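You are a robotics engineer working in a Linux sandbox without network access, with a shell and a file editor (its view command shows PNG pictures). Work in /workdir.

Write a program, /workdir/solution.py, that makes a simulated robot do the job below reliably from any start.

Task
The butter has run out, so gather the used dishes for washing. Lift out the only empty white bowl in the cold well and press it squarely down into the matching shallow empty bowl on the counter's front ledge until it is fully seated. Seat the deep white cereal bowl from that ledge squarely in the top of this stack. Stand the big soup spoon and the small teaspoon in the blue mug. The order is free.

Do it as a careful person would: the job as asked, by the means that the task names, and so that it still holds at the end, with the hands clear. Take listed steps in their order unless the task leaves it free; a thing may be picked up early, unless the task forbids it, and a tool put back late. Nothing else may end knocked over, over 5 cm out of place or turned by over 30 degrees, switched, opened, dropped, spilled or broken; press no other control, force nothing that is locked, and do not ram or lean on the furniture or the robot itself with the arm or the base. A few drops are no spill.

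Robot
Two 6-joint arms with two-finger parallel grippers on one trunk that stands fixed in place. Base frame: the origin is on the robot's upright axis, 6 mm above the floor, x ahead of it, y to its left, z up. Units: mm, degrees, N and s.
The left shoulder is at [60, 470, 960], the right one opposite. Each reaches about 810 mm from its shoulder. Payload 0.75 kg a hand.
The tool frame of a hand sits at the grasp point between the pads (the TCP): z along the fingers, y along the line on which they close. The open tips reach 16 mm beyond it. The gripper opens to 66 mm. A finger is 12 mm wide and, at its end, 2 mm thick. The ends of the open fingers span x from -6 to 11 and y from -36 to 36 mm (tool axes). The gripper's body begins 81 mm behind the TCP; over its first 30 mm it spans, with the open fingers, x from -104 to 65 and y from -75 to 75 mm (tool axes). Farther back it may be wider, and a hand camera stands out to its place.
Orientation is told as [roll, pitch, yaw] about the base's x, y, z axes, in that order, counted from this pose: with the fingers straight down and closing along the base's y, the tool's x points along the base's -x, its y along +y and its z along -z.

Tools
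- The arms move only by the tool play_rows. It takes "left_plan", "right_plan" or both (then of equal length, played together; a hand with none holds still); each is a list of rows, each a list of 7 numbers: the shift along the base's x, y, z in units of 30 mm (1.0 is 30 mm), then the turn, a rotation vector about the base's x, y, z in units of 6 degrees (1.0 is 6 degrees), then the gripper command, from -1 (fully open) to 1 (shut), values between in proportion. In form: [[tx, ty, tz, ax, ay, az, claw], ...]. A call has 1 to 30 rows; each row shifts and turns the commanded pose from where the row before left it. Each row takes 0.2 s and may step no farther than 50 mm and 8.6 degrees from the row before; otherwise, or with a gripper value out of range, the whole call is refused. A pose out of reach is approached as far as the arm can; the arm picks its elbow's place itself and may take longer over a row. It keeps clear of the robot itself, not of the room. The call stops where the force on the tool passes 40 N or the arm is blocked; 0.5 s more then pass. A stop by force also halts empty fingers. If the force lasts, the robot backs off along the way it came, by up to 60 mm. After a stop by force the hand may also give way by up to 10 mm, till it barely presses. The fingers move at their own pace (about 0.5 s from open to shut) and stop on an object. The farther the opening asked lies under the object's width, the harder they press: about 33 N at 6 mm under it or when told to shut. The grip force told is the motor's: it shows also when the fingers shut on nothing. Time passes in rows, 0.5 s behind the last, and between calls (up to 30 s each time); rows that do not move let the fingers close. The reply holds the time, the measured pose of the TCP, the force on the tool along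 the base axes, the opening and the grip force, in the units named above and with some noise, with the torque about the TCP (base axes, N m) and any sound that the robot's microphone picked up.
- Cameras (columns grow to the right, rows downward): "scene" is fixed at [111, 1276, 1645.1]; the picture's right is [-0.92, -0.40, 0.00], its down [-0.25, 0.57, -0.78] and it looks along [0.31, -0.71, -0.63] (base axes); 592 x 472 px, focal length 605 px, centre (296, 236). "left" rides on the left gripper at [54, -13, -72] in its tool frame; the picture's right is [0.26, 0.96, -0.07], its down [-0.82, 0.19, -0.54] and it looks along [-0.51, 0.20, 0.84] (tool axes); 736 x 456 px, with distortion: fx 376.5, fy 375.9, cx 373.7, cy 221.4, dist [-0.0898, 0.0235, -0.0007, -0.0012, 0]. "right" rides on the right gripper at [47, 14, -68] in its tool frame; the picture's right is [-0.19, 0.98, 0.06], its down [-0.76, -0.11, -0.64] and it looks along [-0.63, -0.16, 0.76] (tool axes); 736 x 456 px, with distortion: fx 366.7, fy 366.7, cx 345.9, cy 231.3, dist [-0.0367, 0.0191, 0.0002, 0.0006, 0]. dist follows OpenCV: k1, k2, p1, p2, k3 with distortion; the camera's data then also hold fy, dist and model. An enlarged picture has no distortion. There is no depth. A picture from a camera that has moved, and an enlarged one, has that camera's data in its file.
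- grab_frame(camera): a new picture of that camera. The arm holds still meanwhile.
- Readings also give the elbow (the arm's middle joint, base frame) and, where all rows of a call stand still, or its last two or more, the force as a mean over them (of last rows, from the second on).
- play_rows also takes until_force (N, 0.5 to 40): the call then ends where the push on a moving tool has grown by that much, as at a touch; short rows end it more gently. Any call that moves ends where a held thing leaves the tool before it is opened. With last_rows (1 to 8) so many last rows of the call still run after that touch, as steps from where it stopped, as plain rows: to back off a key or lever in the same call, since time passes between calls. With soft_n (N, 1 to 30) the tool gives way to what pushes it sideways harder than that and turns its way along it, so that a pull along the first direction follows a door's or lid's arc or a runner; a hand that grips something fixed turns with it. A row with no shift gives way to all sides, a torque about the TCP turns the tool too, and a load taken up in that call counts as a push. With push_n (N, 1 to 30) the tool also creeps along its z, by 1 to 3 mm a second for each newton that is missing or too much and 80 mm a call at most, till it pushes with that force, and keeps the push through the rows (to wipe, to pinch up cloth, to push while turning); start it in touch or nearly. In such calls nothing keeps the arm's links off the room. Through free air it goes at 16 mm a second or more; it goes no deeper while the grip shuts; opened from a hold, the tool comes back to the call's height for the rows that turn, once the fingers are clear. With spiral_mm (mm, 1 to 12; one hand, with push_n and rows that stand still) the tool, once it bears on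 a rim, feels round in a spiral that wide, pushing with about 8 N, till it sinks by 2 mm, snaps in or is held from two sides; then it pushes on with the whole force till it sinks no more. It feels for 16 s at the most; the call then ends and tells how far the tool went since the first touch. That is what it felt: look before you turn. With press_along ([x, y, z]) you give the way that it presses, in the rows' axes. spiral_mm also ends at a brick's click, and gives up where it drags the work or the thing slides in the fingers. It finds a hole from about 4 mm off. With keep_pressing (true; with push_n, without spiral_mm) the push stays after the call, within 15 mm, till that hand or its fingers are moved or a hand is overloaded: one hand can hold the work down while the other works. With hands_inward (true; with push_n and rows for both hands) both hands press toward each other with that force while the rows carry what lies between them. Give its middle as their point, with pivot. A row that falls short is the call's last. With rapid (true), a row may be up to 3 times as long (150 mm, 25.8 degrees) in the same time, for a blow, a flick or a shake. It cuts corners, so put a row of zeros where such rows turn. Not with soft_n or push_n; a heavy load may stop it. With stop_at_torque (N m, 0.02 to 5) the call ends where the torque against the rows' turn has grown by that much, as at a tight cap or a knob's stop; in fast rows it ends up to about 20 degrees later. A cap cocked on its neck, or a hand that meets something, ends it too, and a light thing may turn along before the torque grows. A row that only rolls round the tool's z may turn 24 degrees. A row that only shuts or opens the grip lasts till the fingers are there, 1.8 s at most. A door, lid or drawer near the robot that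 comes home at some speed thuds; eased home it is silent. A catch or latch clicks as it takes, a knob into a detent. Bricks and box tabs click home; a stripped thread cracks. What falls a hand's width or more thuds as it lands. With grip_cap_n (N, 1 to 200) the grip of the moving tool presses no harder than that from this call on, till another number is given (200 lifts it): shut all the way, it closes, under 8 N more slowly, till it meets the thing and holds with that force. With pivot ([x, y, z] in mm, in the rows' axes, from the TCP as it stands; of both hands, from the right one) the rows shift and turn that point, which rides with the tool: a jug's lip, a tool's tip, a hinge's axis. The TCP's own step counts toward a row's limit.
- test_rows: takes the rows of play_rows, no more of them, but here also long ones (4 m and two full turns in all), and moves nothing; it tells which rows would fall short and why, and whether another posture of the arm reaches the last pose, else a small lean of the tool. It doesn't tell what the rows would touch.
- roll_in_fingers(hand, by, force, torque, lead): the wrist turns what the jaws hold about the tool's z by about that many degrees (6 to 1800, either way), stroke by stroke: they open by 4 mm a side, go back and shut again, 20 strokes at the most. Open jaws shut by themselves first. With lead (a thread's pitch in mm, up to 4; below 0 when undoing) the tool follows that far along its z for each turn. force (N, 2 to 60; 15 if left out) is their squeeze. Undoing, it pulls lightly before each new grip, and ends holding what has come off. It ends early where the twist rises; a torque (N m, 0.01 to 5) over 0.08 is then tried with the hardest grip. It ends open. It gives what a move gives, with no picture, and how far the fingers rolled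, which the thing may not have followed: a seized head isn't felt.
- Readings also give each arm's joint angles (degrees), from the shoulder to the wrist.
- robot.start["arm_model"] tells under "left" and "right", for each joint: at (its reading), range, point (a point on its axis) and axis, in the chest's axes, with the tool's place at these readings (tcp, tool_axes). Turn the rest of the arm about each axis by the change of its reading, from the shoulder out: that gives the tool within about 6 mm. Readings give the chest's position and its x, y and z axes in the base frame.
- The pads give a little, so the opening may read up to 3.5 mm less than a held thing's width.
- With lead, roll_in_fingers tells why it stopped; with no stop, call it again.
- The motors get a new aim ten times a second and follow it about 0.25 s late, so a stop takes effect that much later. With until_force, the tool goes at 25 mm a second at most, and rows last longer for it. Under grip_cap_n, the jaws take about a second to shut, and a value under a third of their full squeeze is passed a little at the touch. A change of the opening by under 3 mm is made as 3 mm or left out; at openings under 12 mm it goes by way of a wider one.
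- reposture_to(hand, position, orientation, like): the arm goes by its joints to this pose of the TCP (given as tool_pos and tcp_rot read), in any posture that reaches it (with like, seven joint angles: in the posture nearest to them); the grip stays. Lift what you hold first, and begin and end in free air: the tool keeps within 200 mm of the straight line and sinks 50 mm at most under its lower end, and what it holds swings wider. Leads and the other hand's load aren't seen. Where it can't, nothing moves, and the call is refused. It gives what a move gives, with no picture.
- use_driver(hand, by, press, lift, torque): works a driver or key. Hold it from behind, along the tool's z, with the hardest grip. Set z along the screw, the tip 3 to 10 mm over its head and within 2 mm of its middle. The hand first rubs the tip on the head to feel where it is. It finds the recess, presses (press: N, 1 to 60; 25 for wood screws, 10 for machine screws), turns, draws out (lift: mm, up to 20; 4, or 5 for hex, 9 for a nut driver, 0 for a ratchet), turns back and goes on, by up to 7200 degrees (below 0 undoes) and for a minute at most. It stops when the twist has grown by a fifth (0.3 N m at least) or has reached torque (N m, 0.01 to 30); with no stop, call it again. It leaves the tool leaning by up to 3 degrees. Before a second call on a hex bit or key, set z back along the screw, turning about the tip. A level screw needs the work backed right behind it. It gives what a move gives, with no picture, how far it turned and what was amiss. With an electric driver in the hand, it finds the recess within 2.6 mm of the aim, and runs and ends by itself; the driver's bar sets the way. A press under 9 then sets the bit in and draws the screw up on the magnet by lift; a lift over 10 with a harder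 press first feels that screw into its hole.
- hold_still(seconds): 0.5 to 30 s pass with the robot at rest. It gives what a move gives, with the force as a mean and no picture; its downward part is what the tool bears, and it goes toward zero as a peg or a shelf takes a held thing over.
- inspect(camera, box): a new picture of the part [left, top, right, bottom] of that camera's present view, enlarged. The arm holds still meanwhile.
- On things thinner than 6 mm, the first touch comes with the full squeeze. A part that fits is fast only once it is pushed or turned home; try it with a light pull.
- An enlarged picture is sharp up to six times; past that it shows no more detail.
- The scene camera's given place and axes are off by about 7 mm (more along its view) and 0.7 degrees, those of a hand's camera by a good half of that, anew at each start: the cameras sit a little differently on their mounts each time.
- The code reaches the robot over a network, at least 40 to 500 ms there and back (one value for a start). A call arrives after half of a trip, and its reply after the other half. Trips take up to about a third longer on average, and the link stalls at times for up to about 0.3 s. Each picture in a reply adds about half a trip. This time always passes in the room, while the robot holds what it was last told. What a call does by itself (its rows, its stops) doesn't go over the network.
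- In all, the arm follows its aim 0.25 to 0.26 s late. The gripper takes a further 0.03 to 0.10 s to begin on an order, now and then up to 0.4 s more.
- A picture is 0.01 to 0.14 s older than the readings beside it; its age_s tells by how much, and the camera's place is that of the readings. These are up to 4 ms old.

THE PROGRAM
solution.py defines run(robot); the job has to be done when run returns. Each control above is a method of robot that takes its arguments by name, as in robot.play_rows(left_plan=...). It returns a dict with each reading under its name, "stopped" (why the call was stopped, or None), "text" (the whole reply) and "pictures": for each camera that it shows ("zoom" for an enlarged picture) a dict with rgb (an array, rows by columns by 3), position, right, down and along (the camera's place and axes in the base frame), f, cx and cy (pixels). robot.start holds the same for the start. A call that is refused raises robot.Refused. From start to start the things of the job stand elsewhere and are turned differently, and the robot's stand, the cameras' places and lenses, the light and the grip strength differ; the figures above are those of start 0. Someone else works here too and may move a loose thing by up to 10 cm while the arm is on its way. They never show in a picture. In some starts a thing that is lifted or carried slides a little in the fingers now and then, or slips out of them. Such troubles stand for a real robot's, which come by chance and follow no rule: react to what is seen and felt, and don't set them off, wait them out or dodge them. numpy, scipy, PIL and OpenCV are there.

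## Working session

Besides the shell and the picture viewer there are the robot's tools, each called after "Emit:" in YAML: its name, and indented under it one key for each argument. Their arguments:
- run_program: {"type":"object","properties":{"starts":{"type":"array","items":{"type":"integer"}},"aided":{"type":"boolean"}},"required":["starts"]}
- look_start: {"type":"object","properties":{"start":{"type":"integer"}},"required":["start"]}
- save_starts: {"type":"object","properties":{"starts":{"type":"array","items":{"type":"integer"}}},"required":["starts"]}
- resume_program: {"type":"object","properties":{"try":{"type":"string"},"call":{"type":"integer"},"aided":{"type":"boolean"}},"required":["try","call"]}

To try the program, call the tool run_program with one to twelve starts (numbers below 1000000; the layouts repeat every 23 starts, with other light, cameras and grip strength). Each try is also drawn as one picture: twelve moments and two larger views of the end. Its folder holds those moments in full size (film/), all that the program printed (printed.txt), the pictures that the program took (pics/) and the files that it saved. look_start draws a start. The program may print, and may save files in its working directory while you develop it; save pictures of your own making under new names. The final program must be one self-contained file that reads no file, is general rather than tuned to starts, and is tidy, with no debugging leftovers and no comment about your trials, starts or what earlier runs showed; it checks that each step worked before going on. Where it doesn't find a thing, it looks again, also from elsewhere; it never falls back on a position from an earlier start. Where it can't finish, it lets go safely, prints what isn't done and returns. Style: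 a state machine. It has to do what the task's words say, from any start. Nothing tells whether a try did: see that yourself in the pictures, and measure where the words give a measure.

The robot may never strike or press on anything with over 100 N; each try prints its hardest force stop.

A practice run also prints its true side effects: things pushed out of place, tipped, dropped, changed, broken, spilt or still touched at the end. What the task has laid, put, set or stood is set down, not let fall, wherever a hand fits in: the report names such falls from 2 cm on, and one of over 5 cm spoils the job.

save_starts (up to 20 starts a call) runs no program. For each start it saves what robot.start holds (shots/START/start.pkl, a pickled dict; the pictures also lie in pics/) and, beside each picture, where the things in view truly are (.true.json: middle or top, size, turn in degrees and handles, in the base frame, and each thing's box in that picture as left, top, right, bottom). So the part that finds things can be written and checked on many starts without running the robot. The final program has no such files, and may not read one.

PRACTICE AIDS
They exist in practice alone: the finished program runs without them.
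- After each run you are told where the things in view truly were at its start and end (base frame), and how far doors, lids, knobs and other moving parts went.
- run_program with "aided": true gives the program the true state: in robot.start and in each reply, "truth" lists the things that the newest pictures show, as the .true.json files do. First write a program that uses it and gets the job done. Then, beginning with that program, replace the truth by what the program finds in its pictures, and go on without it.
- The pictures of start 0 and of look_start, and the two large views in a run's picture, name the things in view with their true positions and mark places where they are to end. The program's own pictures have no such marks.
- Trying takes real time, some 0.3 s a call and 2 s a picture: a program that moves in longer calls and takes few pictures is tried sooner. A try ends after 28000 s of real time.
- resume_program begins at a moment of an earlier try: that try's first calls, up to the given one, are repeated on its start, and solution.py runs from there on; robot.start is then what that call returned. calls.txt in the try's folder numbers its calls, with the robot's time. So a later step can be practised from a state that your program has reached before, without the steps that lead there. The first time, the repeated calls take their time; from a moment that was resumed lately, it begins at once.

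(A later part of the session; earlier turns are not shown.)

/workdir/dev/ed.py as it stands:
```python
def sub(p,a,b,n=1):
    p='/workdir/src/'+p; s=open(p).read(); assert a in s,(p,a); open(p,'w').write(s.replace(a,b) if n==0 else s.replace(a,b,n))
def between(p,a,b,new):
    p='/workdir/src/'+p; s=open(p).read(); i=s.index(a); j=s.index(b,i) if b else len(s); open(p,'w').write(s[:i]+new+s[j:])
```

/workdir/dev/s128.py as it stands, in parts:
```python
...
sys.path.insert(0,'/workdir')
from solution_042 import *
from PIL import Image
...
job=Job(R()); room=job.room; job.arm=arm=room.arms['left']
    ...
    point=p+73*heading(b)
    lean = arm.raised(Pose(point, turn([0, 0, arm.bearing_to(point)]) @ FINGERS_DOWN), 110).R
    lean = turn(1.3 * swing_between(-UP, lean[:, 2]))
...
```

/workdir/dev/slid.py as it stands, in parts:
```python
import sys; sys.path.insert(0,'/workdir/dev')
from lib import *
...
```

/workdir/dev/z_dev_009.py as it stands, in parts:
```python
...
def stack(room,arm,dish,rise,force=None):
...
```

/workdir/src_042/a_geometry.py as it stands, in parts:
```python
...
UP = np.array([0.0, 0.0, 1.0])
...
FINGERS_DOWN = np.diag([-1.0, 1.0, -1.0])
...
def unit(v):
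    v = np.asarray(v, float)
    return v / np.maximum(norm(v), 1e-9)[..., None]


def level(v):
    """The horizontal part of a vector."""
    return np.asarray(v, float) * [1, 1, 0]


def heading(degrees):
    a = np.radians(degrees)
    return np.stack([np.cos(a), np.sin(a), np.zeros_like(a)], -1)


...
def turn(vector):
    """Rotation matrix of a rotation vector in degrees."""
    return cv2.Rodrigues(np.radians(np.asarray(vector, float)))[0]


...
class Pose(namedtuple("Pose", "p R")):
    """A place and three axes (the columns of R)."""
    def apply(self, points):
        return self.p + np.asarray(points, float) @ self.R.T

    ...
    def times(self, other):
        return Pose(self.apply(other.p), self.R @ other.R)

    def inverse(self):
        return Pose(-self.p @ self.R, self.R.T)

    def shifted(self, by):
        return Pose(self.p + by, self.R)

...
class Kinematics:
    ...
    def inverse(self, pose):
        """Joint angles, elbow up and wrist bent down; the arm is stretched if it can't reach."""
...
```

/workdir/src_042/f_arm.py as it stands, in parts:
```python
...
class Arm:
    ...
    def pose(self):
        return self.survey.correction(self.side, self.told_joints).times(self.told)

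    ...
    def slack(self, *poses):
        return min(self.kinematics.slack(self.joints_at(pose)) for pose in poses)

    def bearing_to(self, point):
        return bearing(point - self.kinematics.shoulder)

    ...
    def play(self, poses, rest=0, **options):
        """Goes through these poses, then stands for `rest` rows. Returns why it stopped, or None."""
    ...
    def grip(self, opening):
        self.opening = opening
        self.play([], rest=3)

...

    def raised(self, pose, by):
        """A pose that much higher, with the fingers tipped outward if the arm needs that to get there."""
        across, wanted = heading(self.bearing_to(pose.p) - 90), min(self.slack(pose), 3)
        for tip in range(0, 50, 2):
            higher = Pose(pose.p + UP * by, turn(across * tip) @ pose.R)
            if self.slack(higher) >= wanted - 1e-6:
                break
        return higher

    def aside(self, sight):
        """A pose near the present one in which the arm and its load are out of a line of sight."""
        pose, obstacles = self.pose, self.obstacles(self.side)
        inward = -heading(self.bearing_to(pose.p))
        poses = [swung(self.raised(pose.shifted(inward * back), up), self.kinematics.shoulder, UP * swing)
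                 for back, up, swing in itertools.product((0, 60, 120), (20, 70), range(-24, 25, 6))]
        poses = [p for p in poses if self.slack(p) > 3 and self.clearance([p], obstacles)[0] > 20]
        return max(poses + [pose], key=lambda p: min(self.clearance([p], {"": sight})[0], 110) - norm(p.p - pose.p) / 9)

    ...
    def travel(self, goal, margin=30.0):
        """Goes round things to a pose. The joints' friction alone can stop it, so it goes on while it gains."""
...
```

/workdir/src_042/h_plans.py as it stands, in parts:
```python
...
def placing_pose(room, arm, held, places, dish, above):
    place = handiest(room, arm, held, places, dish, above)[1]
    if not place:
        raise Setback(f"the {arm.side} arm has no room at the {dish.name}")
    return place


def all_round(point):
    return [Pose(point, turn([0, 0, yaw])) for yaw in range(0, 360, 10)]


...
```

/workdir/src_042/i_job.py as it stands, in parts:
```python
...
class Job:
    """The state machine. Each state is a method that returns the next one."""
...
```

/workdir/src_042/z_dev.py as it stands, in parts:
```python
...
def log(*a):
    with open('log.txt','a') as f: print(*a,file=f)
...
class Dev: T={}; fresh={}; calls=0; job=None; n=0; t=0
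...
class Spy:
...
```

```bash
cd /workdir && cat src/g_room.py
```

```text
# ------------------------------------------------------------------ looking round

def well_edge(pictures, middle, inward):
    """The well's near edge, where the dark ledge ends: a point on it and the way across."""
    angle, distance = bearing(inward), 130.0
    shades = [np.log(blur(picture.rgb.mean(2), 1.0) + 10) for picture in pictures]
    for angles, distances, step in ((np.arange(-45, 46, 1.5), np.arange(-70, 100, 3.0), 5.0),
                                    (np.arange(-2, 2.1, 0.25), np.arange(-6, 6.1, 0.5), 1.2)):
        ways = heading(angle + angles)[:, None, None]
        feet = middle - ways * (distance + distances)[:, None, None]
        lines = feet + np.cross(UP, ways) * np.arange(-250, 251, 10.0)[:, None]
        score, count = 0, 1
        for picture, shade in zip(pictures, shades):
            before, beyond = lines - ways * step, lines + ways * step
            seen = picture.sees(before) & picture.sees(beyond) & (((feet - picture.pose.p) * ways).sum(-1) > 0)
            rise = np.clip(picture.sample(shade, beyond) - picture.sample(shade, before), -1.5, 1.5)
            score, count = score + (rise * seen).sum(2), count + seen.sum(2)
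        best = np.unravel_index(score.argmax(), score.shape)
        if score[best] < 0.3 * count[best] + 5:
            raise Setback("the well's edge is not seen")
        angle, distance = angle + angles[best[0]], distance + distances[best[1]]
    return middle - heading(angle) * distance, heading(angle)


def mug_handle(pictures, mug):
    """The way the mug's handle points: where it is blue beside the mug in all pictures."""
    bend = np.radians(np.arange(-60, 61, 20))[:, None, None]
    points = mug.rim + AROUND * (MUG.radius + 4 + 27 * np.cos(bend)) + UP * (29 * np.sin(bend) - 42)
    blue, count = 0, 3
    for picture in pictures:
        seen = picture.without([mug.hull]).sees(points)
        blue += (np.clip(blueness(picture.sample(blur(picture.rgb, 1.0), points)), -0.05, 0.15) * seen).sum(0)
        count += seen.sum(0)
    return AROUND[gaussian_filter1d(blue / count, 2, mode="wrap").argmax()]


class Room:
    """Takes the pictures and keeps track of where things are."""

    def __init__(self, robot):
        self.robot = robot
        self.survey = Survey({side: Kinematics(robot.start, side) for side in SIDES})
        self.arms = {side: Arm(robot, side, self.survey, self.obstacles) for side in SIDES}
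        self.scene = Picture(robot.start["pictures"]["scene"], "scene")
        self.base = Dish(self.survey, "shallow bowl", SHALLOW)
        self.cereal = Dish(self.survey, "cereal bowl", DEEP)
        self.butter = Dish(self.survey, "butter bowl", SHALLOW, WELL_GUESS)
        self.mug = Dish(self.survey, "blue mug", MUG)
        self.dishes = [self.base, self.cereal, self.butter, self.mug]
        self.spoons = [Spoon("teaspoon", TEASPOON), Spoon("soup spoon", SOUP_SPOON)]
        self.stack = self.base
        self.counter, self.handle, self.others, self.calibrated = None, None, {}, []

    @property
    def known(self):
        return [dish for dish in self.dishes if dish.known]

    @property
    def on_ledge(self):
        return [dish for dish in self.known if dish.height > 0]

    def on_counter(self, point):
        return level(point) + UP * self.survey.counter

    def things(self):
        """The shapes of the loose things, by name."""
        things = {dish.name: Drum(dish.rim, dish.shape.radius) for dish in self.known}
        things.update({spoon.name: spoon.rod for spoon in self.spoons if spoon.pose})
        if self.mug.known and self.handle is not None:
            for down in (22, 45, 66):
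                root = self.mug.rim - UP * down + self.handle * (MUG.radius + 12)
                things["handle", down] = Rod(root, root + self.handle * 13, 15)
        return {**things, **self.others}

    def obstacles(self, side=None):
        """The things and the counter and, for the arm on one side, the other arm."""
        obstacles = {**self.things(), "counter": self.counter or Drum(self.on_counter(UP), 5000)}
        for other in self.arms.values():
            if side and other.side != side:
                _, elbow, wrist = other.kinematics.chain(other.told_joints)
                obstacles.update(arm=Rod(elbow, wrist, 50), hand=Rod(wrist, other.told.apply([0, 0, -80]), 120))
        return obstacles

    def shoot(self, camera, box=None):
        """A new picture, in which what the robot itself hides counts as not seen."""
        if box:
            data = self.robot.inspect(camera=camera, box=box)["pictures"]["zoom"]
        else:
            data = self.robot.grab_frame(camera=camera)["pictures"][camera]
        arm = self.arms.get(camera)
        picture = Picture(data, camera, arm.told, arm.told_joints, arm.gap) if arm else Picture(data, camera)
        picture.pose = self.survey.camera_pose(picture)
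        if camera == "scene":
            for arm in self.arms.values():
                picture.hide_balls(arm.body(arm.pose) + [0, 0, 0, 5])
                for finger in arm.pose.apply(finger_sections(arm.gap, 4)):
                    picture.hide(np.vstack(finger))
        return picture

    def zoom(self, point, half):
        """An enlarged picture of the scene camera's, `half` to each side of a point."""
        self.scene.pose = self.survey.camera_pose(self.scene)
        reach = np.minimum(half / self.scene.pixel_size(point) / self.scene.size[1], 0.49) * self.scene.size
        middle = np.clip(self.scene.project(point), reach, self.scene.size - reach)
        return self.shoot("scene", [int(v) for v in (*(middle - reach), *(middle + reach))])

    def look(self, arm, target, distance, *angles):
        if not len(arm.load):
            arm.opening = FULL_GAP
        arm.travel(arm.view_of(target, distance, *angles))
        return self.shoot(arm.side)

    def park(self, *arms):
        for arm in arms:
            rest = Pose(arm.kinematics.shoulder + [240, 0, 200], FINGERS_DOWN)
            if norm(arm.pose.p - rest.p) > 25:
                arm.travel(rest, 50)

    def use(self, arm):
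        """Makes an arm ready for work, with the other one out of its way."""
        self.park(*(other for other in self.arms.values() if other is not arm))
        if self.calibrated and arm not in self.calibrated:
            self.calibrate(arm)
        return arm

    def nearest_arm(self, *points):
        return min(self.arms.values(),
                   key=lambda arm: max(map(arm.distance_to, points)) - 150 * (arm in self.calibrated))

    def sweep(self, targets):
        """Yields a hand's picture of each of these places that can be viewed, and the place."""
        for target in targets:
            arm = self.nearest_arm(target)
            if arm.distance_to(target) < 850:
                yield self.look(self.use(arm), target, 330), target

    def is_free(self, rim, dish):
        """Whether no other dish is known to be where this one would have its rim."""
        share = 0.25 if dish.fallen else 0.8
        return all(norm(level(rim - other.rim)) > share * (dish.shape.radius + other.shape.radius)
                   or abs(rim[2] - other.rim[2]) > 90 for other in self.known if other is not dish)

    def spot_dishes(self, picture, centre, half, dishes):
        """Searches a picture for those of the dishes whose places aren't known."""
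        for dish in dishes:
            if dish.known:
                continue
            if self.stack.known and picture.camera == "scene":
                centre, half = self.stack.rim, 520
            at = self.on_counter(centre) + UP * dish.height
            if dish is self.mug:
                fits = filter(None, [mug_in(picture, at, half)])
            elif dish.height < 0:
                fits = [fit for score, fit in bowls_in(picture, [SHALLOW], at, half)
                        if score > 0.25 and is_empty(picture, SHALLOW, fit.pose)
                        and self.is_free(picture.onto(fit.pose.p, at[2] + 145), dish)]
            else:
                fits = [fit for score, fit in bowls_in(picture, [SHALLOW, DEEP], at, half) if score > 0.42]
            for fit in fits:
                if not dish.known and self.is_free(fit.pose.p, dish):
                    dish.put(fit.pose, dish.height, 2 if dish is self.mug else 15)
                    dish.note(picture, fit)
        self.survey.solve()
        return all(dish.known for dish in dishes)

    def seek_dishes(self, dishes):
        """Searches for dishes with the scene camera, and then with the hands' from place to place."""
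        ahead = np.array([500.0, 0, 0])
        if self.spot_dishes(self.shoot("scene"), ahead, 1000, dishes):
            return
        places = [self.on_counter(arm.kinematics.shoulder + heading(way) * far)
                  for arm in self.arms.values() for way in (-40, 0, 40) for far in (400, 600)]
        near = self.known[0].rim if self.known else ahead
        for picture, place in self.sweep(sorted(places, key=lambda place: norm(place - near))):
            if self.spot_dishes(picture, place, 350, dishes):
                return
        raise Setback("not found: " + ", ".join(dish.name for dish in dishes if not dish.known))

    def unhidden(self, dish, picture):
        """The picture without the parts in which the ledge or a nearer dish hides this one."""
        eye = picture.pose.p
        hulls = [other.hull for other in self.on_ledge if norm(other.rim - eye) < norm(dish.rim - eye)]
        return picture.without(hulls + (self.counter.tiles if self.counter and dish.height < 0 else []))

    def sight(self, dish, picture, reach, rise, least):
        """How a picture shows a dish that is within `reach` of its known place, or None."""
        picture, swing = self.unhidden(dish, picture), turn_vector(dish.pose.R)
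        if picture.sees(dish.pose.apply(AROUND * dish.shape.radius)).mean() < least - reach / 300:
            return None
        rise, tilt = (30, 5) if dish.fallen else (rise, 2)
        for score, pose in ring_candidates(picture, dish.shape, dish.rim, reach, rise, 3, swing):
            fit = fit_vessel(picture, dish.shape, pose, shift=(60, 60, rise), tilt=tilt)
            if not (fit and fit.seen > least and self.is_free(fit.pose.p, dish)
                    and abs(fit.pose.p[2] - dish.rim[2]) < 2 * rise + 10):
                continue
            if dish is self.mug and norm(pose.p - dish.rim) > 45 and wall_blueness(picture, pose.p) < 0.03:
                continue
            clarity = fit.support + score / fit.seen
            if dish.height > 0 and clarity > (0.95 if picture.apart(fit.pose.p, dish.rim) < 6 else 1.12):
                return fit
            if dish.height < 0 and clarity > 0.85 and is_empty(picture, dish.shape, fit.pose):
                return fit
        return None

    def observe(self, picture, dishes, reach=115.0, rise=10.0, least=0.4):
        """Learns from a picture where these dishes stand. Returns those that it shows."""
        fits = {dish: self.sight(dish, picture, reach, rise, least) for dish in dishes}
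        notes = {dish: dish.note(picture, fit) for dish, fit in fits.items() if fit}
        self.survey.solve()
        for dish, sighting in notes.items():
            dish.known = True
            if picture.apart(dish.rim, dish.rim - self.survey.difference(sighting)[:3]) > 5:
                self.survey.sightings = [s for s in self.survey.sightings if s is not sighting]
                dish.put(sighting.fit.pose, dish.height, 2)
                dish.note(picture, sighting.fit)
                self.survey.solve()
                if dish is self.mug and self.handle is not None:
                    self.handle = mug_handle([picture], dish)
        picture.pose = self.survey.camera_pose(picture)
        return list(notes)

    def locate(self, dish, arm):
        """Finds a dish afresh: about where it was, else wherever it is."""
        for view in ((300, 0, 10, 0), (330, 60, 10, 15), (300, -60, 20, -10)):
            if dish in self.observe(self.look(arm, dish.rim, *view), self.known):
                return
            if not self.observe(self.zoom(dish.rim, 220), [dish], 160):
                break
        self.park(arm)
        if not self.observe(self.zoom(dish.rim, 220), [dish], 160):
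            dish.known = False
            self.seek_dishes([dish])
            self.observe(self.look(arm, dish.rim, 300), self.known)

    def find_again(self, dish, arm):
        """Finds a dish that a laden arm hides, and brings the arm back if the dish is where it was."""
        pose, rim = arm.pose, dish.rim
        arm.travel(arm.aside(self.sight_line(rim)), 20)
        if not self.observe(self.zoom(rim, 220), [dish], 160):
            raise Setback(f"the {dish.name} is not seen")
        if norm(dish.rim - rim) < 15:
            arm.travel(pose, 20)

    def seek_fallen(self, bowl, lost):
        """Searches between a bowl's old place and where it was lost. Returns whether it lies outside the stack."""
        lost = self.on_counter(lost)
        self.park(*self.arms.values())
        middle = (lost + self.on_counter(bowl.rim)) / 2
        places = [bowl.rim + UP * 15, lost + UP * 75, middle - UP * 70, self.stack.rim + UP * 15]
        views = itertools.chain(((self.zoom(place, 240), place) for place in places), self.sweep(places))
        for picture, place in views:
            self.observe(picture, self.on_ledge, 45)
            for fit in fallen_bowls_in(picture, bowl.shape, place, 160):
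                rim = fit.pose.p
                if all(picture.apart(rim, dish.rim) > 35 for dish in self.known):
                    bowl.fallen = True
                    bowl.put(fit.pose, rim[2] - self.survey.counter, 20)
                    bowl.note(picture, fit)
                    self.observe(self.zoom(rim, 130), [bowl], 30)
                    return True
        return False

    def sight_line(self, point):
        return Rod(point, self.scene.pose.p, 0)

    def stands_still(self, dish, picture):
        """Whether a picture shows enough of a dish's outline just where it is known to be."""
        fit = fit_vessel(self.unhidden(dish, picture), dish.shape, dish.pose, 7, (3, 3, 2), 0.5)
        return bool(fit) and fit.support > 0.6 and norm(fit.pose.p - dish.rim) < 8

    def calibrate(self, arm):
        """Looks at the ledge from several sides, which shows the errors of the arm's readings."""
        dishes = sorted(self.on_ledge, key=lambda dish: abs(arm.distance_to(dish.rim) - 450))
        dishes = dishes[:1] + [dish for dish in dishes[1:] if arm.distance_to(dish.rim) < 750]
        pictures, sightings = [], 0
        for k, view in enumerate(((330, 0, 15, 0), (300, 65, 0, 20), (270, 110, 30, 0),
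                                  (280, -10, -5, -22), (270, -75, 25, -10), (250, 0, 35, 15))):
            with contextlib.suppress(Setback):
                pictures.append(self.look(arm, dishes[k % len(dishes)].rim, *view))
                sightings += len(self.observe(pictures[-1], self.on_ledge, 115, 30 if sightings < 4 else 10))
        if sightings < 3:
            raise Setback(f"the {arm.side} camera doesn't see the dishes")
        for picture in pictures:
            picture.pose = self.survey.camera_pose(picture)
        self.calibrated.append(arm)
        return pictures

    def tell_bowls_apart(self):
        """Of the two bowls on the ledge, the one with the higher rim is the cereal bowl."""
        if self.base.height > self.cereal.height:
            bowls, poses = (self.base, self.cereal), (self.cereal.pose, self.base.pose)
            self.survey.sightings = [s for s in self.survey.sightings if s.size not in [b.name for b in bowls]]
            for bowl, pose in zip(bowls, poses):
                bowl.put(pose, bowl.shape.height, 15)
            for bowl in bowls:
                self.observe(self.zoom(bowl.rim, 120), [bowl], 40, 25)
            return True
        return False

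    def map_out(self):
        """Finds the dishes, the well's edge and the mug's handle."""
        self.seek_dishes(self.dishes)
        for dish in self.dishes:
            self.observe(self.zoom(dish.rim, dish.shape.radius + 45), [dish], 60, 25)
        self.tell_bowls_apart()
        well = self.zoom(self.butter.rim, 240)
        pictures = self.calibrate(self.use(self.nearest_arm(self.butter.rim)))
        if self.tell_bowls_apart():
            for picture in pictures:
                self.observe(picture, [self.base, self.cereal])
        for dish in self.on_ledge:
            dish.expect(dish.pose, dish.shape.height, 0.7)
        self.butter.expect(self.butter.pose, WELL_GUESS + SHALLOW.height, 2.5)
        self.survey.solve()
        for picture in (well, *pictures):
            picture.pose = self.survey.camera_pose(picture)
        self.counter = Counter(*well_edge([p.without([dish.hull for dish in self.on_ledge]) for p in pictures],
                                          self.on_counter(self.butter.rim),
                                          self.butter.rim - (self.base.rim + self.cereal.rim) / 2))
        self.handle = mug_handle(pictures, self.mug)
        self.spot_food(well)

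    def spot_food(self, picture):
        """Notes the heaped bowls round the butter bowl, and the trays at its foot."""
        rim = self.butter.rim
        self.others["food"] = Drum(rim - UP * 10, 1000)
        picture = self.unhidden(self.butter, picture).without([self.butter.hull])
        heaps = [(score, other.p) for score, other in ring_candidates(picture, SHALLOW, rim, 230, 2, 4)
                 if 1.9 < norm(other.p - rim) / SHALLOW.radius < 3.2 and self.counter.beyond_edge(other.p) > 50
                 and not is_empty(picture, SHALLOW, other)]
        for k, (score, other) in enumerate(heaps):
            if score > max(0.2, 0.8 * heaps[0][0]):
                self.others["heaped bowl", k] = Drum(other + UP * 35, SHALLOW.radius)

    def held_bowl(self, arm, shape, held):
        """How the scene camera shows a bowl to sit in a hand, or None; it also finds the stack again."""
        guess = arm.pose.times(held)
        picture = self.zoom((guess.p + self.stack.rim) / 2, 170)
        slides = np.outer([0, 10, 20], arm.pose.R[:, 2])
        fit = fit_tilted(picture, shape, guess, arm.pose.p, (4, 4, 3), 0.7, slides)
        hull = (fit.pose if fit else guess).apply(shape.skin * 1.05)
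        seen = self.observe(picture.without([hull]), [self.stack], least=0.25)
        return (arm.pose.inverse().times(fit.pose) if fit else None), bool(seen)

    def add_to_stack(self, bowl):
        bowl.shape, bowl.fallen = bowl.shape.nested_in(self.stack.shape), False
        bowl.put(self.stack.pose, bowl.shape.height, 2)
        self.stack.known, self.stack = False, bowl

    def top_of_stack(self, arm):
        """The pose of the stack's top bowl, from the far half of its rim, where no other rim is beside it."""
        bowl = self.stack
        self.park(arm)
        for view in (None, (300, 0, 40, 0), (300, 40, 25, 25)):
            picture = self.look(arm, bowl.rim, *view) if view else self.zoom(bowl.rim, 130)
            self.observe(picture, [bowl])
            near = bowl.shape.skin[bowl.shape.skin @ unit(level(picture.pose.p - bowl.rim)) > 10]
            fit = fit_tilted(picture.without([bowl.rim + 1.15 * near]), bowl.shape, bowl.pose, bowl.rim + UP * 25,
                             (10, 10, 3), 0.78)
            if fit and fit.seen > 0.4:
                return fit.pose
        self.locate(bowl, arm)
        raise Setback(f"it can't be seen how the {bowl.name} sits")

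    def spot_spoons(self, picture, centre, half, spoons, least=0.42):
        """Searches a picture for these spoons lying on the counter. Returns those that it shows."""
        others = [spoon for spoon in self.spoons if spoon.pose and spoon not in spoons]
        picture = picture.without([thing.hull for thing in self.on_ledge + others])
        rated = [(fit.quality - 0.05 * sum(norm(fit.pose.p - place) < 15 for place in spoon.missed_at), fit.pose, spoon)
                 for spoon in spoons
                 for fit in spoons_in(picture, spoon.shape, self.on_counter(centre), half, self.counter.bears)]
        found = []
        for quality, pose, spoon in sorted(rated, key=lambda entry: -entry[0]):
            if quality > 0.24 and spoon not in found and all(other.rod.distance(pose.p) > 5 for other in found):
                spoon.hunches.append((quality, pose))
                if quality > least:
                    spoon.pose, spoon.in_mug = pose, False
                    found.append(spoon)
        return found

    def seek_spoons(self, wanted, near=None):
        """Searches for a spoon round a place and then all along the ledge; notes the other one on the way."""
        counter = self.counter
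        middle = self.on_counter(self.mug.rim - counter.inward * counter.beyond_edge(self.mug.rim))
        away = counter.along * np.sign((self.mug.rim - self.stack.rim) @ counter.along)
        axes = np.array([away, -counter.inward * counter.LEDGE_DEPTH])
        first = [] if near is None else self.on_counter(near) + [(0, 0), (-90, 0.15), (90, -0.15)] @ axes
        zooms = ((self.zoom(place, 190), place) for place in middle + [(-20, 0.6), (220, 0.5)] @ axes)
        places = middle + [(280, 0.7), (60, 0.75), (-150, 0.75), (190, 0.3), (0, 0.2), (420, 0.4), (200, -0.2),
                           (-320, 0.7), (-250, 0.2), (-520, 0.5)] @ axes
        wanted.hunches = []
        for picture, place in itertools.chain(self.sweep(first), zooms, self.sweep(places)):
            self.observe(picture, self.on_ledge)
            missing = [spoon for spoon in self.spoons if not spoon.pose and spoon is not wanted]
            if wanted in self.spot_spoons(picture, place, 180, [wanted, *missing]):
                return True
        return False

    def locate_spoon(self, spoon, arm):
        """Finds a spoon afresh from close by, first with its length across the picture."""
        place = spoon.pose.p
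        across = (bearing(spoon.pose.R[:, 0]) - arm.bearing_to(place)) % 180 - 90
        for view in ((280, 0.7 * across), (310, 0, 25)):
            picture = self.look(arm, place, *view)
            self.observe(picture, self.on_ledge)
            if self.spot_spoons(picture, place, 25, [spoon], 0.35) or self.spot_spoons(picture, place, 130, [spoon]):
                return
        spoon.missed_at.append(place)
        spoon.pose = None
        raise Setback(f"the {spoon.name} is not where it was", place)

    def free_side_of_mug(self):
        """The way from the mug's middle that leads away from a spoon standing in it."""
        return sum((unit(level(spoon.pose.R[:, 2])) for spoon in self.spoons if spoon.in_mug), ZERO)

    def mug_picture(self):
        """The mug and what stands in it, with no arm and no arm's shadow near."""
        self.park(*self.arms.values())
        return self.zoom(self.mug.rim + UP * 10, 140)

    def sight_in_mug(self, spoon):
        """Whether a spoon's handle is seen to stick out of the mug; notes which way it leans."""
        picture = self.mug_picture()
        if not self.observe(picture, [self.mug]):
            return False
        poses = [standing_poses(spoon.shape, self.mug, -slid * way, gap, [way])[0]
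                 for way in heading(bearing(-spoon.pose.R[:, 2]) + np.arange(-120, 121, 3.0))
                 for slid in range(-10, 31, 5) for gap in (-8, -2)]
        pose = risen_handle(picture, spoon.backdrop, spoon.shape, poses)
        spoon.pose = pose or spoon.pose
        return bool(pose)

    def sight_handle(self, spoon, picture):
        """Corrects a spoon's place sideways from a close picture. Returns whether its handle is there."""
        fit = max((fit_spoon(picture, spoon.shape, spoon.pose.shifted(spoon.pose.R[:, 1] * aside))
                   for aside in (-10, -5, 0, 5, 10)), key=lambda fit: fit.handle)
        if fit.handle < 0.3:
            return False
        point = spoon.shape.handle_point(HANDLE_SHARE * spoon.shape.length)
        spoon.pose = spoon.pose.shifted(spoon.pose.R[:, 1] * spoon.pose.local(fit.pose.apply(point))[1])
        return True
```

```bash
cd /workdir && cat src/z_dev.py; echo ------; diff src/z_dev.py dev/z_dev_drops.py.txt; cat runs/042_start128/printed.txt
```

```text
import pickle, time, traceback
np.set_printoptions(precision=1, suppress=True, linewidth=220)
def log(*a):
    with open('log.txt','a') as f: print(*a,file=f)
TN={'shallow bowl':'spare bowl','blue mug':'mug'}
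class Dev: T={}; fresh={}; calls=0; job=None; n=0; t=0
def note_truth(r):
    Dev.fresh={}
    for t in r.get('truth') or []:
        if 'centre' in t and 'size' in t:
            if t['name']=='mug' and t['size'][2]!=95: continue
            if t['name']=='mug' and 'cereal bowl' in Dev.T and norm(np.subtract(t['centre'],Dev.T.get('spare bowl',Dev.T['cereal bowl'])['centre']))>(480 if 'spare bowl' in Dev.T else 680): continue
            old=Dev.T.get(t['name']); Dev.T[t['name']]=Dev.fresh[t['name']]=t
            if old and t['name'] in ('mug','spare bowl','butter bowl','cereal bowl','teaspoon','soup spoon') and (norm(np.subtract(t['centre'],old['centre']))>1.9 or abs(t['tilt']-old['tilt'])>1):
                log('  TRUE',t['name'],t['centre'],'moved',np.subtract(t['centre'],old['centre']),'yaw',t['yaw'],'tilt',t['tilt'],'z',t['foot_top_z'])
def rim_of(n):
    t=Dev.T[n]; f=np.array([*t['centre'][:2],t['foot_top_z'][1]])
    if n=='mug': f-=18.4*heading(t['yaw'])
    return f
class Spy:
    def __init__(s,robot): s.r=robot; s.start=robot.start; s.Refused=robot.Refused; note_truth(robot.start); note_truth(robot.start)
    def __getattr__(s,k):
        def f(**kw):
            r=getattr(s.r,k)(**kw); Dev.calls+=1; Dev.t=r.get('time',Dev.t)
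            if r.get('pictures'): note_truth(r)
            if r.get('stopped') and 'passed its limit' not in r['stopped']: log('  STOPPED',r['stopped'][:250])
            for l in r.get('text','').split('\n'):
                if 'sound' in l or 'heard' in l: log('  SOUND',l[:200])
            return r
        return f
_play=Arm.play
def play(self,poses,rest=0,**o):
    r='SLIP'
    try:
        r=_play(self,poses,rest,**o); return r
    finally: log('     play',Dev.calls,self.side[0],len(poses),o or '','at',self.pose.p,'err',(self.pose.p-poses[-1].p) if len(poses) else '',turn_vector(self.pose.R@poses[-1].R.T) if len(poses) else '','F',self.force,'bend',round(self.told_joints[2]-self.kinematics.crank),'gap',self.gap,(r or '').replace('(the readings are from after the stop); the commanded pose is now the measured one','').replace('the force on the tool passed its limit','FORCE'))
Arm.play=play
def wrap(cls,name,after):
    f=getattr(cls,name)
    def g(self,*a,**k):
        r=f(self,*a,**k); after(self,r,*a); return r
    setattr(cls,name,g)
def keep(pic,tag,**extra):
    d=dict(pic.__dict__); d.update(pose=tuple(pic.pose),told=tuple(pic.told),tool=pic.tool and tuple(pic.tool),rgb=pic.rgb.astype(np.uint8),tone=None,soft=None,free=pic.free.astype(np.uint8))
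    j=Dev.job; room=j.room
    pickle.dump(dict(pic=d,T=dict(Dev.T),tool=j.arm and tuple(j.arm.pose),held=j.held and tuple(j.held),item=getattr(j.item,'name',''),rims={x.name:x.rim for x in room.known},counter=room.counter and tuple(room.counter),handle=room.handle,spoons={s.name:(tuple(s.pose),s.in_mug) for s in room.spoons if s.pose},**extra),open(f'k{Dev.calls:03d}_{tag}.pkl','wb'))
def held_err(tag):
    j=Dev.job; n=getattr(j.item,'name','')
    if n in Dev.fresh and j.arm and len(j.arm.load):
        P=j.arm.pose.times(j.held); t=Dev.fresh[n]; c=P.apply([0,0,t['size'][2]/2*(1 if 'spoon' in n else -1)])
        log('  HELD',tag,n,'err',c-t['centre'],'in tool',(c-t['centre'])@j.arm.pose.R,'tilt',round(angle_between(P.R[:,2],UP),1),t['tilt'])
def shot(self,pic,*a): keep(pic,Dev.state+'_'+pic.camera[0]); held_err('pic')
wrap(Room,'shoot',shot)
wrap(Room,'sight',lambda s,f,dish,pic,*a: f and log('    sight',pic.camera,dish.name,f'{f.support:.2f} {f.seen:.2f}',f.pose.p-dish.rim,turn_vector(f.pose.R)[:2]))
def still(s,r,dish,pic):
    f=fit_vessel(s.unhidden(dish,pic),dish.shape,dish.pose,7,(3,3,2),.5); log('  still',pic.camera,r,f and f'{f.support:.2f} {f.seen:.2f} {f.pose.p-dish.rim}')
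wrap(Room,'stands_still',still)
wrap(Room,'spot_food',lambda s,r,pic: log('  food',[(d.top-s.butter.rim)@np.array([s.counter.inward,s.counter.along]).T for d in s.others.values()],'wall',round(s.counter.beyond_edge(s.butter.rim))))
def spoon_err(sp):
    if sp.name not in Dev.T or not sp.pose: return ''
    t=Dev.T[sp.name]; return f"{sp.name} err {-sp.pose.local(t['centre'])+[0,0,t['size'][2]/2]} yaw {(bearing(sp.pose.R[:,0])-t['yaw']+180)%360-180:.1f}"
wrap(Room,'spot_spoons',lambda s,r,*a: log('  spoons',*[spoon_err(x) or x.name for x in r]))
wrap(Room,'sight_handle',lambda s,r,sp,pic: log('  handle',r,spoon_err(sp)))
_si=spoons_in
def spoons_in(*a):
    r=_si(*a); log('    quality',a[1].length,[round(float(f.quality),2) for f in sorted(r,key=lambda f:-f.quality)[:3]]); return r
_rh=risen_handle
def risen_handle(pic,bg,sh,poses):
    r=_rh(pic,bg,sh,poses); im=np.repeat((pic.changes_since(bg)*255).astype(np.uint8)[...,None],3,2)
    if r:
        for u in pic.project(r.apply([sh.handle_point(k) for k in range(0,int(sh.length-85),6)])): cv2.circle(im,np.rint(u).astype(int).tolist(),1,(0,0,255),-1)
    cv2.imwrite(f'risen{Dev.calls}.png',np.hstack([pic.rgb[...,::-1].astype(np.uint8),im])); return r
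_sl=hanging_spoon
_tr=top_rated
def top_rated(p):
    p=list(p); Dev.top=max([x[0] for x in p if x[1] is not None],default=0); return _tr(p)
def hanging_spoon(pics,tools,sh,held):
    r=_sl(pics,tools,sh,held); t=Dev.fresh.get(Dev.job.item.name); P=r and tools[1].times(r)
    log('  slid',f'{Dev.top:.2f} side {abs(tools[1].R[:,1]@unit(level(tools[1].p-pics[1].pose.p))):.2f}',r and f'along {held.local(UP*10)[0]-r.local(UP*10)[0]:.0f} pitch {turn_vector(held.R.T@r.R)[1]:.0f}',r and t and f"ERR {P.local(t['centre'])[0]:.0f} {P.tilt-t['tilt']:.0f}")
    im=np.repeat((pics[1].changes_since(pics[0])*255).astype(np.uint8)[...,None],3,2)
    for tool in tools:
        for u in pics[1].project(tool.times(r or held).apply(sh.outline)): cv2.circle(im,np.rint(u).astype(int).tolist(),0,(0,0,255),-1)
    cv2.imwrite(f'hang{Dev.calls}.png',np.hstack([pics[1].rgb[...,::-1].astype(np.uint8),im]))
    return r
wrap(Room,'sight_in_mug',lambda s,r,sp: log('  in mug',r,spoon_err(sp)))
wrap(Room,'held_bowl',lambda s,r,arm,sh,held: log('  held_bowl',r[0] and (r[0].p-held.p,round(angle_between(r[0].R[:,2],held.R[:,2]),1)),'stack seen',r[1]))
wrap(Room,'top_of_stack',lambda s,r,arm: log('  top tilt',np.degrees(r.R[:2,2]),'true',Dev.T.get(s.stack.name,{}).get('tilt')))
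wrap(Arm,'press',lambda s,r,f,t: f>10 and log('  pressed',f,'at',round(s.pose.apply([2.5,0,16])[2]-Dev.job.item.rim[2]+Dev.job.item.shape.depth,1)))
wrap(Arm,'ease_down',lambda s,r,z: log('  eased',round(s.pose.p[2]-z,1),s.force))
wrap(Room,'seek_fallen',lambda s,r,b,a: log('  FALLEN',r,b.rim,round(b.pose.tilt,1),Dev.T.get(b.name)))
wrap(Room,'find_again',lambda s,r,b,a: log('  AGAIN',b.name))
def report(room):
    log('  ERR',*[f'{d.name[:4]}{d.place[1]} {d.rim-rim_of(TN.get(d.name,d.name))}'+(f' FALLEN centre {d.pose.apply([0,0,-d.shape.height/2])} tilt {d.pose.tilt:.0f}' if d.fallen else '') for d in room.known if TN.get(d.name,d.name) in Dev.T],'counter',round(room.survey.counter,1))
def state_logger(name):
    f=getattr(Job,name)
    def g(self):
        Dev.state=name; log('STATE',name,getattr(self.item,'name',''),'call',Dev.calls,'t',Dev.t,'cpu',round(time.process_time()))
        try: r=f(self)
        except Exception as e:
            log('SETBACK',repr(e)); raise
        if name in ('look_round','find_bowl','find_spoon','carry_bowl','carry_spoon'): report(self.room); held_err('end')
        if name.startswith('find') and self.grasp:
            g_=self.grasp; log('  GRASP',self.arm.side,f'{g_.score:.0f} clear {g_.clearance:.0f}',g_.pose.p,'fingers',g_.held.R[2],'q',self.arm.joints_at(g_.pose),'turns',turn_vector(g_.pose.times(g_.held).R)[:2],'relay',self.place.p if name=='find_spoon' and self.place else None)
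        return r
    setattr(Job,name,g)
for n in list(vars(Job)):
    if n.endswith(('_bowl','_spoon','_round')) or n in ('recover','finish','put_back','put_down'): state_logger(n)
def run(robot):
    Dev.job=Job(Spy(robot))
    if SKIP_BOWLS: del Dev.job.todo[Dev.job.room.butter],Dev.job.todo[Dev.job.room.cereal]
    if ONLY_BUTTER:
        for k in (Dev.job.room.cereal,*Dev.job.room.spoons): del Dev.job.todo[k]
    Dev.job.run()
ONLY_BUTTER=False
SKIP_BOWLS=False
FAULTS={}
def faulty(name):
    f=getattr(Job,name)
    def g(self):
        key=(name,self.item.name)
        if FAULTS.get(key,0)>0:
            FAULTS[key]-=1; log('SETBACK injected',key); raise Setback('injected')
        return f(self)
    setattr(Job,name,g)
for n in ('nest_bowl','stand_spoon'): faulty(n)

------
128a129,159
> DROP={'butter bowl':1,'teaspoon':1,'soup spoon':1}
> _carry=Job.carry_bowl
> def carry(self):
>     if DROP.get(self.item.name):
>         DROP[self.item.name]=0; room,arm,bowl=self.room,self.arm,self.item
>         seat = room.stack.rim + UP * bowl.shape.nesting
>         tool = placing_pose(room, arm, self.held, all_round(seat), room.stack, 80).times(self.held.inverse())
>         poses=arm.route(arm.raised(tool,110),20)
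>         off=[40,70,100,130][int(abs(room.robot.start['left_tool_pos'][1])*10)%4]
>         k=next(k for k,p in enumerate(poses) if norm(level(p.apply(self.held.p)-seat))<off+10)
>         arm.play(poses[:k+1]); log('  INJECTED DROP at',arm.pose.apply(self.held.p)-seat)
>         arm.grip(25); arm.opening=0; arm.play(poses[k+1:],rest=4)
>     return _carry(self)
> Job.carry_bowl=carry
> def run(robot):
>     Dev.job=Job(Spy(robot))
>     pass
>     Dev.job.run()
> _view=Job.view_spoon
> def view(self):
>     if DROP.get(self.item.name):
>         DROP[self.item.name]=0
>         room, arm, shape, held = self.room, self.arm, self.item.shape, self.grasp.held
>         tool = pose_in_mug(room, arm, shape, held).times(held.inverse())
>         goal = showing_poses(room, arm, arm.raised(tool, OVER_MUG + 60))[0]
>         poses=arm.route(goal,20)
>         k=int(len(poses)*[.25,.45,.65,.85][int(abs(arm.told.p[1])*10)%4])
>         arm.play(poses[:k+1]); log('  INJECTED DROP at',arm.pose.apply(self.held.p),k,len(poses))
>         arm.grip(16); arm.opening=0; arm.play(poses[k+1:],rest=4)
>     return _view(self)
> Job.view_spoon=view
Setback: the left hand has lost its hold
Setback: the left arm has no room at the cereal bowl
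Setback: the left arm has no room at the cereal bowl
Setback: the left arm has no room at the cereal bowl
Setback: the left arm has no room at the cereal bowl
Setback: the left arm has no room at the cereal bowl
Setback: the left arm has no room at the cereal bowl
Setback: the left arm has no room at the cereal bowl
Not done: cereal bowl
```

```bash
cd /workdir && ls runs/042_start128 | head -20; tail -30 runs/042_start128/calls.txt | cut -c1-150; cat dev/ed.py; cat dev/brief.sh
```

```text
calls.txt
film
film.png
pics
printed.txt
solution.py
160 334.2 s play_rows
161 335.2 s play_rows
162 336.2 s play_rows
163 338.5 s play_rows
164 340.1 s play_rows
165 341.3 s play_rows
166 342.9 s play_rows
167 348.3 s play_rows
168 348.6 s inspect
169 350.3 s play_rows
170 350.6 s inspect
171 353.0 s play_rows
172 354.4 s play_rows
173 355.5 s play_rows
174 355.8 s inspect
175 357.2 s play_rows
176 358.1 s play_rows
177 359.3 s play_rows
178 359.6 s inspect
179 361.1 s play_rows
180 362.1 s play_rows
181 363.1 s play_rows
182 364.1 s play_rows
183 365.0 s play_rows
184 367.4 s play_rows
185 370.6 s play_rows
186 372.4 s play_rows
187 379.4 s play_rows
188 381.9 s play_rows
189 382.2 s inspect

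def sub(p,a,b,n=1):
    p='/workdir/src/'+p; s=open(p).read(); assert a in s,(p,a); open(p,'w').write(s.replace(a,b) if n==0 else s.replace(a,b,n))
def between(p,a,b,new):
    p='/workdir/src/'+p; s=open(p).read(); i=s.index(a); j=s.index(b,i) if b else len(s); open(p,'w').write(s[:i]+new+s[j:])
#!/bin/bash
for d in "$@"; do echo "== $d"; grep -e SETBACK -e "GRASP" -e held_bowl -e "top tilt" -e pressed -e eased -e " slid" -e FALLEN -e AGAIN -e "in mug" -e SLIP -e "TRUE mug" -e "TRUE spare" -e "still" -e SOUND -e "HELD pic .*bowl" -e "l 0  at.*gap [1-9]\.[0-9] " -e "r 0  at.*gap [1-9]\.[0-9] " /workdir/runs/$d/log.txt | sed -E 's/ +play.*gap/ gap/; s/ fingers.*turns/ turns/; s/array|np.float64|relay None//g; s/err \[[^]]*\] in tool//; s/ +/ /g' | sed -E "s/HELD pic [a-z]* bowl//; s/stack seen True//; s/TRUE spare bowl [^m]*/base /; s/ z \[.*//" | grep -v "still scene True" | cut -c1-110 | awk '/GRASP|SETBACK/{printf "\n"} {printf "%s;", $0} END{print ""}'; done
```

View /workdir/runs/042_start128/pics/122_zoom.png

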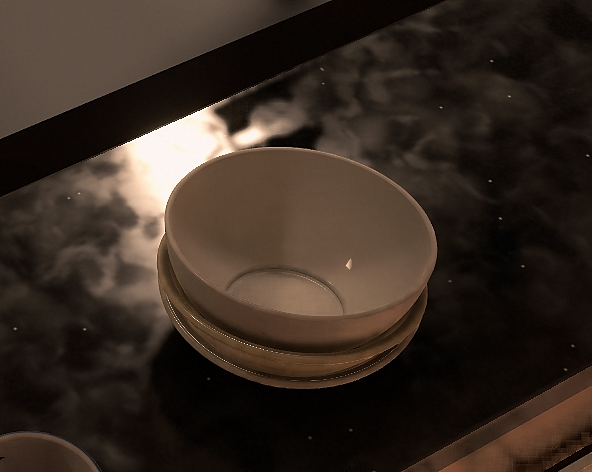

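```bash
cd /workdir && python - <<'E'
import sys; sys.path.insert(0,'/workdir/dev')
from ed import *
between('f_arm.py','    def raised(self, pose, by):','    def aside(self',
'''    def within_reach(self, pose, slack=3.0):
        """A pose with the fingers tipped outward as far as it takes to leave the joints that much slack."""
        across = heading(self.bearing_to(pose.p) - 90)
        for tip in range(0, 50, 2):
            tipped = Pose(pose.p, turn(across * tip) @ pose.R)
            if self.slack(tipped) >= slack - 1e-6:
                break
        return tipped

    def raised(self, pose, by):
        return self.within_reach(pose.shifted(UP * by), min(self.slack(pose), 3))

''')
sub('i_job.py','lean = arm.raised(Pose(point, turn([0, 0, arm.bearing_to(point)]) @ FINGERS_DOWN), 110).R',
 'lean = arm.within_reach(Pose(point + UP * 110, turn([0, 0, arm.bearing_to(point)]) @ FINGERS_DOWN)).R')
E
cp src/z_dev.py /tmp/z_dev_keep.py
cat >> src/z_dev.py <<'E'
DROP={'cereal bowl':1}
_carry=Job.carry_bowl
def carry(self):
    if DROP.get(self.item.name):
        DROP[self.item.name]=0; room,arm,bowl=self.room,self.arm,self.item
        seat = room.stack.rim + UP * bowl.shape.nesting
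        tool = placing_pose(room, arm, self.held, all_round(seat), room.stack, 80).times(self.held.inverse())
        goal=arm.raised(tool,110); away=unit(level(arm.pose.apply(self.held.p)-seat))
        arm.travel(goal,20)
        off=[25,35,45,55][int(abs(room.robot.start['left_tool_pos'][1])*10)%4]
        arm.travel(arm.within_reach(goal.shifted(away*off-level(arm.pose.apply(self.held.p)-seat))),20)
        log('  INJECTED DROP at',arm.pose.apply(self.held.p)-seat)
        arm.grip(25); arm.opening=0; arm.play([],rest=6)
    return _carry(self)
Job.carry_bowl=carry
def run(robot):
    Dev.job=Job(Spy(robot))
    for k in Dev.job.room.spoons: del Dev.job.todo[k]
    Dev.job.run()
E
./build.sh; sed -i 's/from solution_042/from solution/; s/lean = arm.raised(Pose(point, \(.*\)), 110).R/lean = arm.within_reach(Pose(point+UP*110, \1)).R/' dev/s128.py; cd /tmp && python /workdir/dev/s128.py | tail -1
```

```text
2254 solution.py
-180 [29, 28]; -165 [26, 26]; -150 [23, 23]; -135 [25, 26]; -120 [32, 32]; -105 [33, 35]; -90 [37, 38]; -75 [36, 25]; -60 [38, 12]; -45 [41, -2]; -30 [37, 5]; -15 [39, 18]; 0 [39, 32]; 15 [35, 36]; 30 [32, 33]; 45 [26, 26]; 60 [25, 25]; 75 [25, 24]; 90 [28, 27]; 105 [29, 29]; 120 [17, 30]; 135 [-1, 31]; 150 [8, 30]; 165 [26, 30]; 
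```

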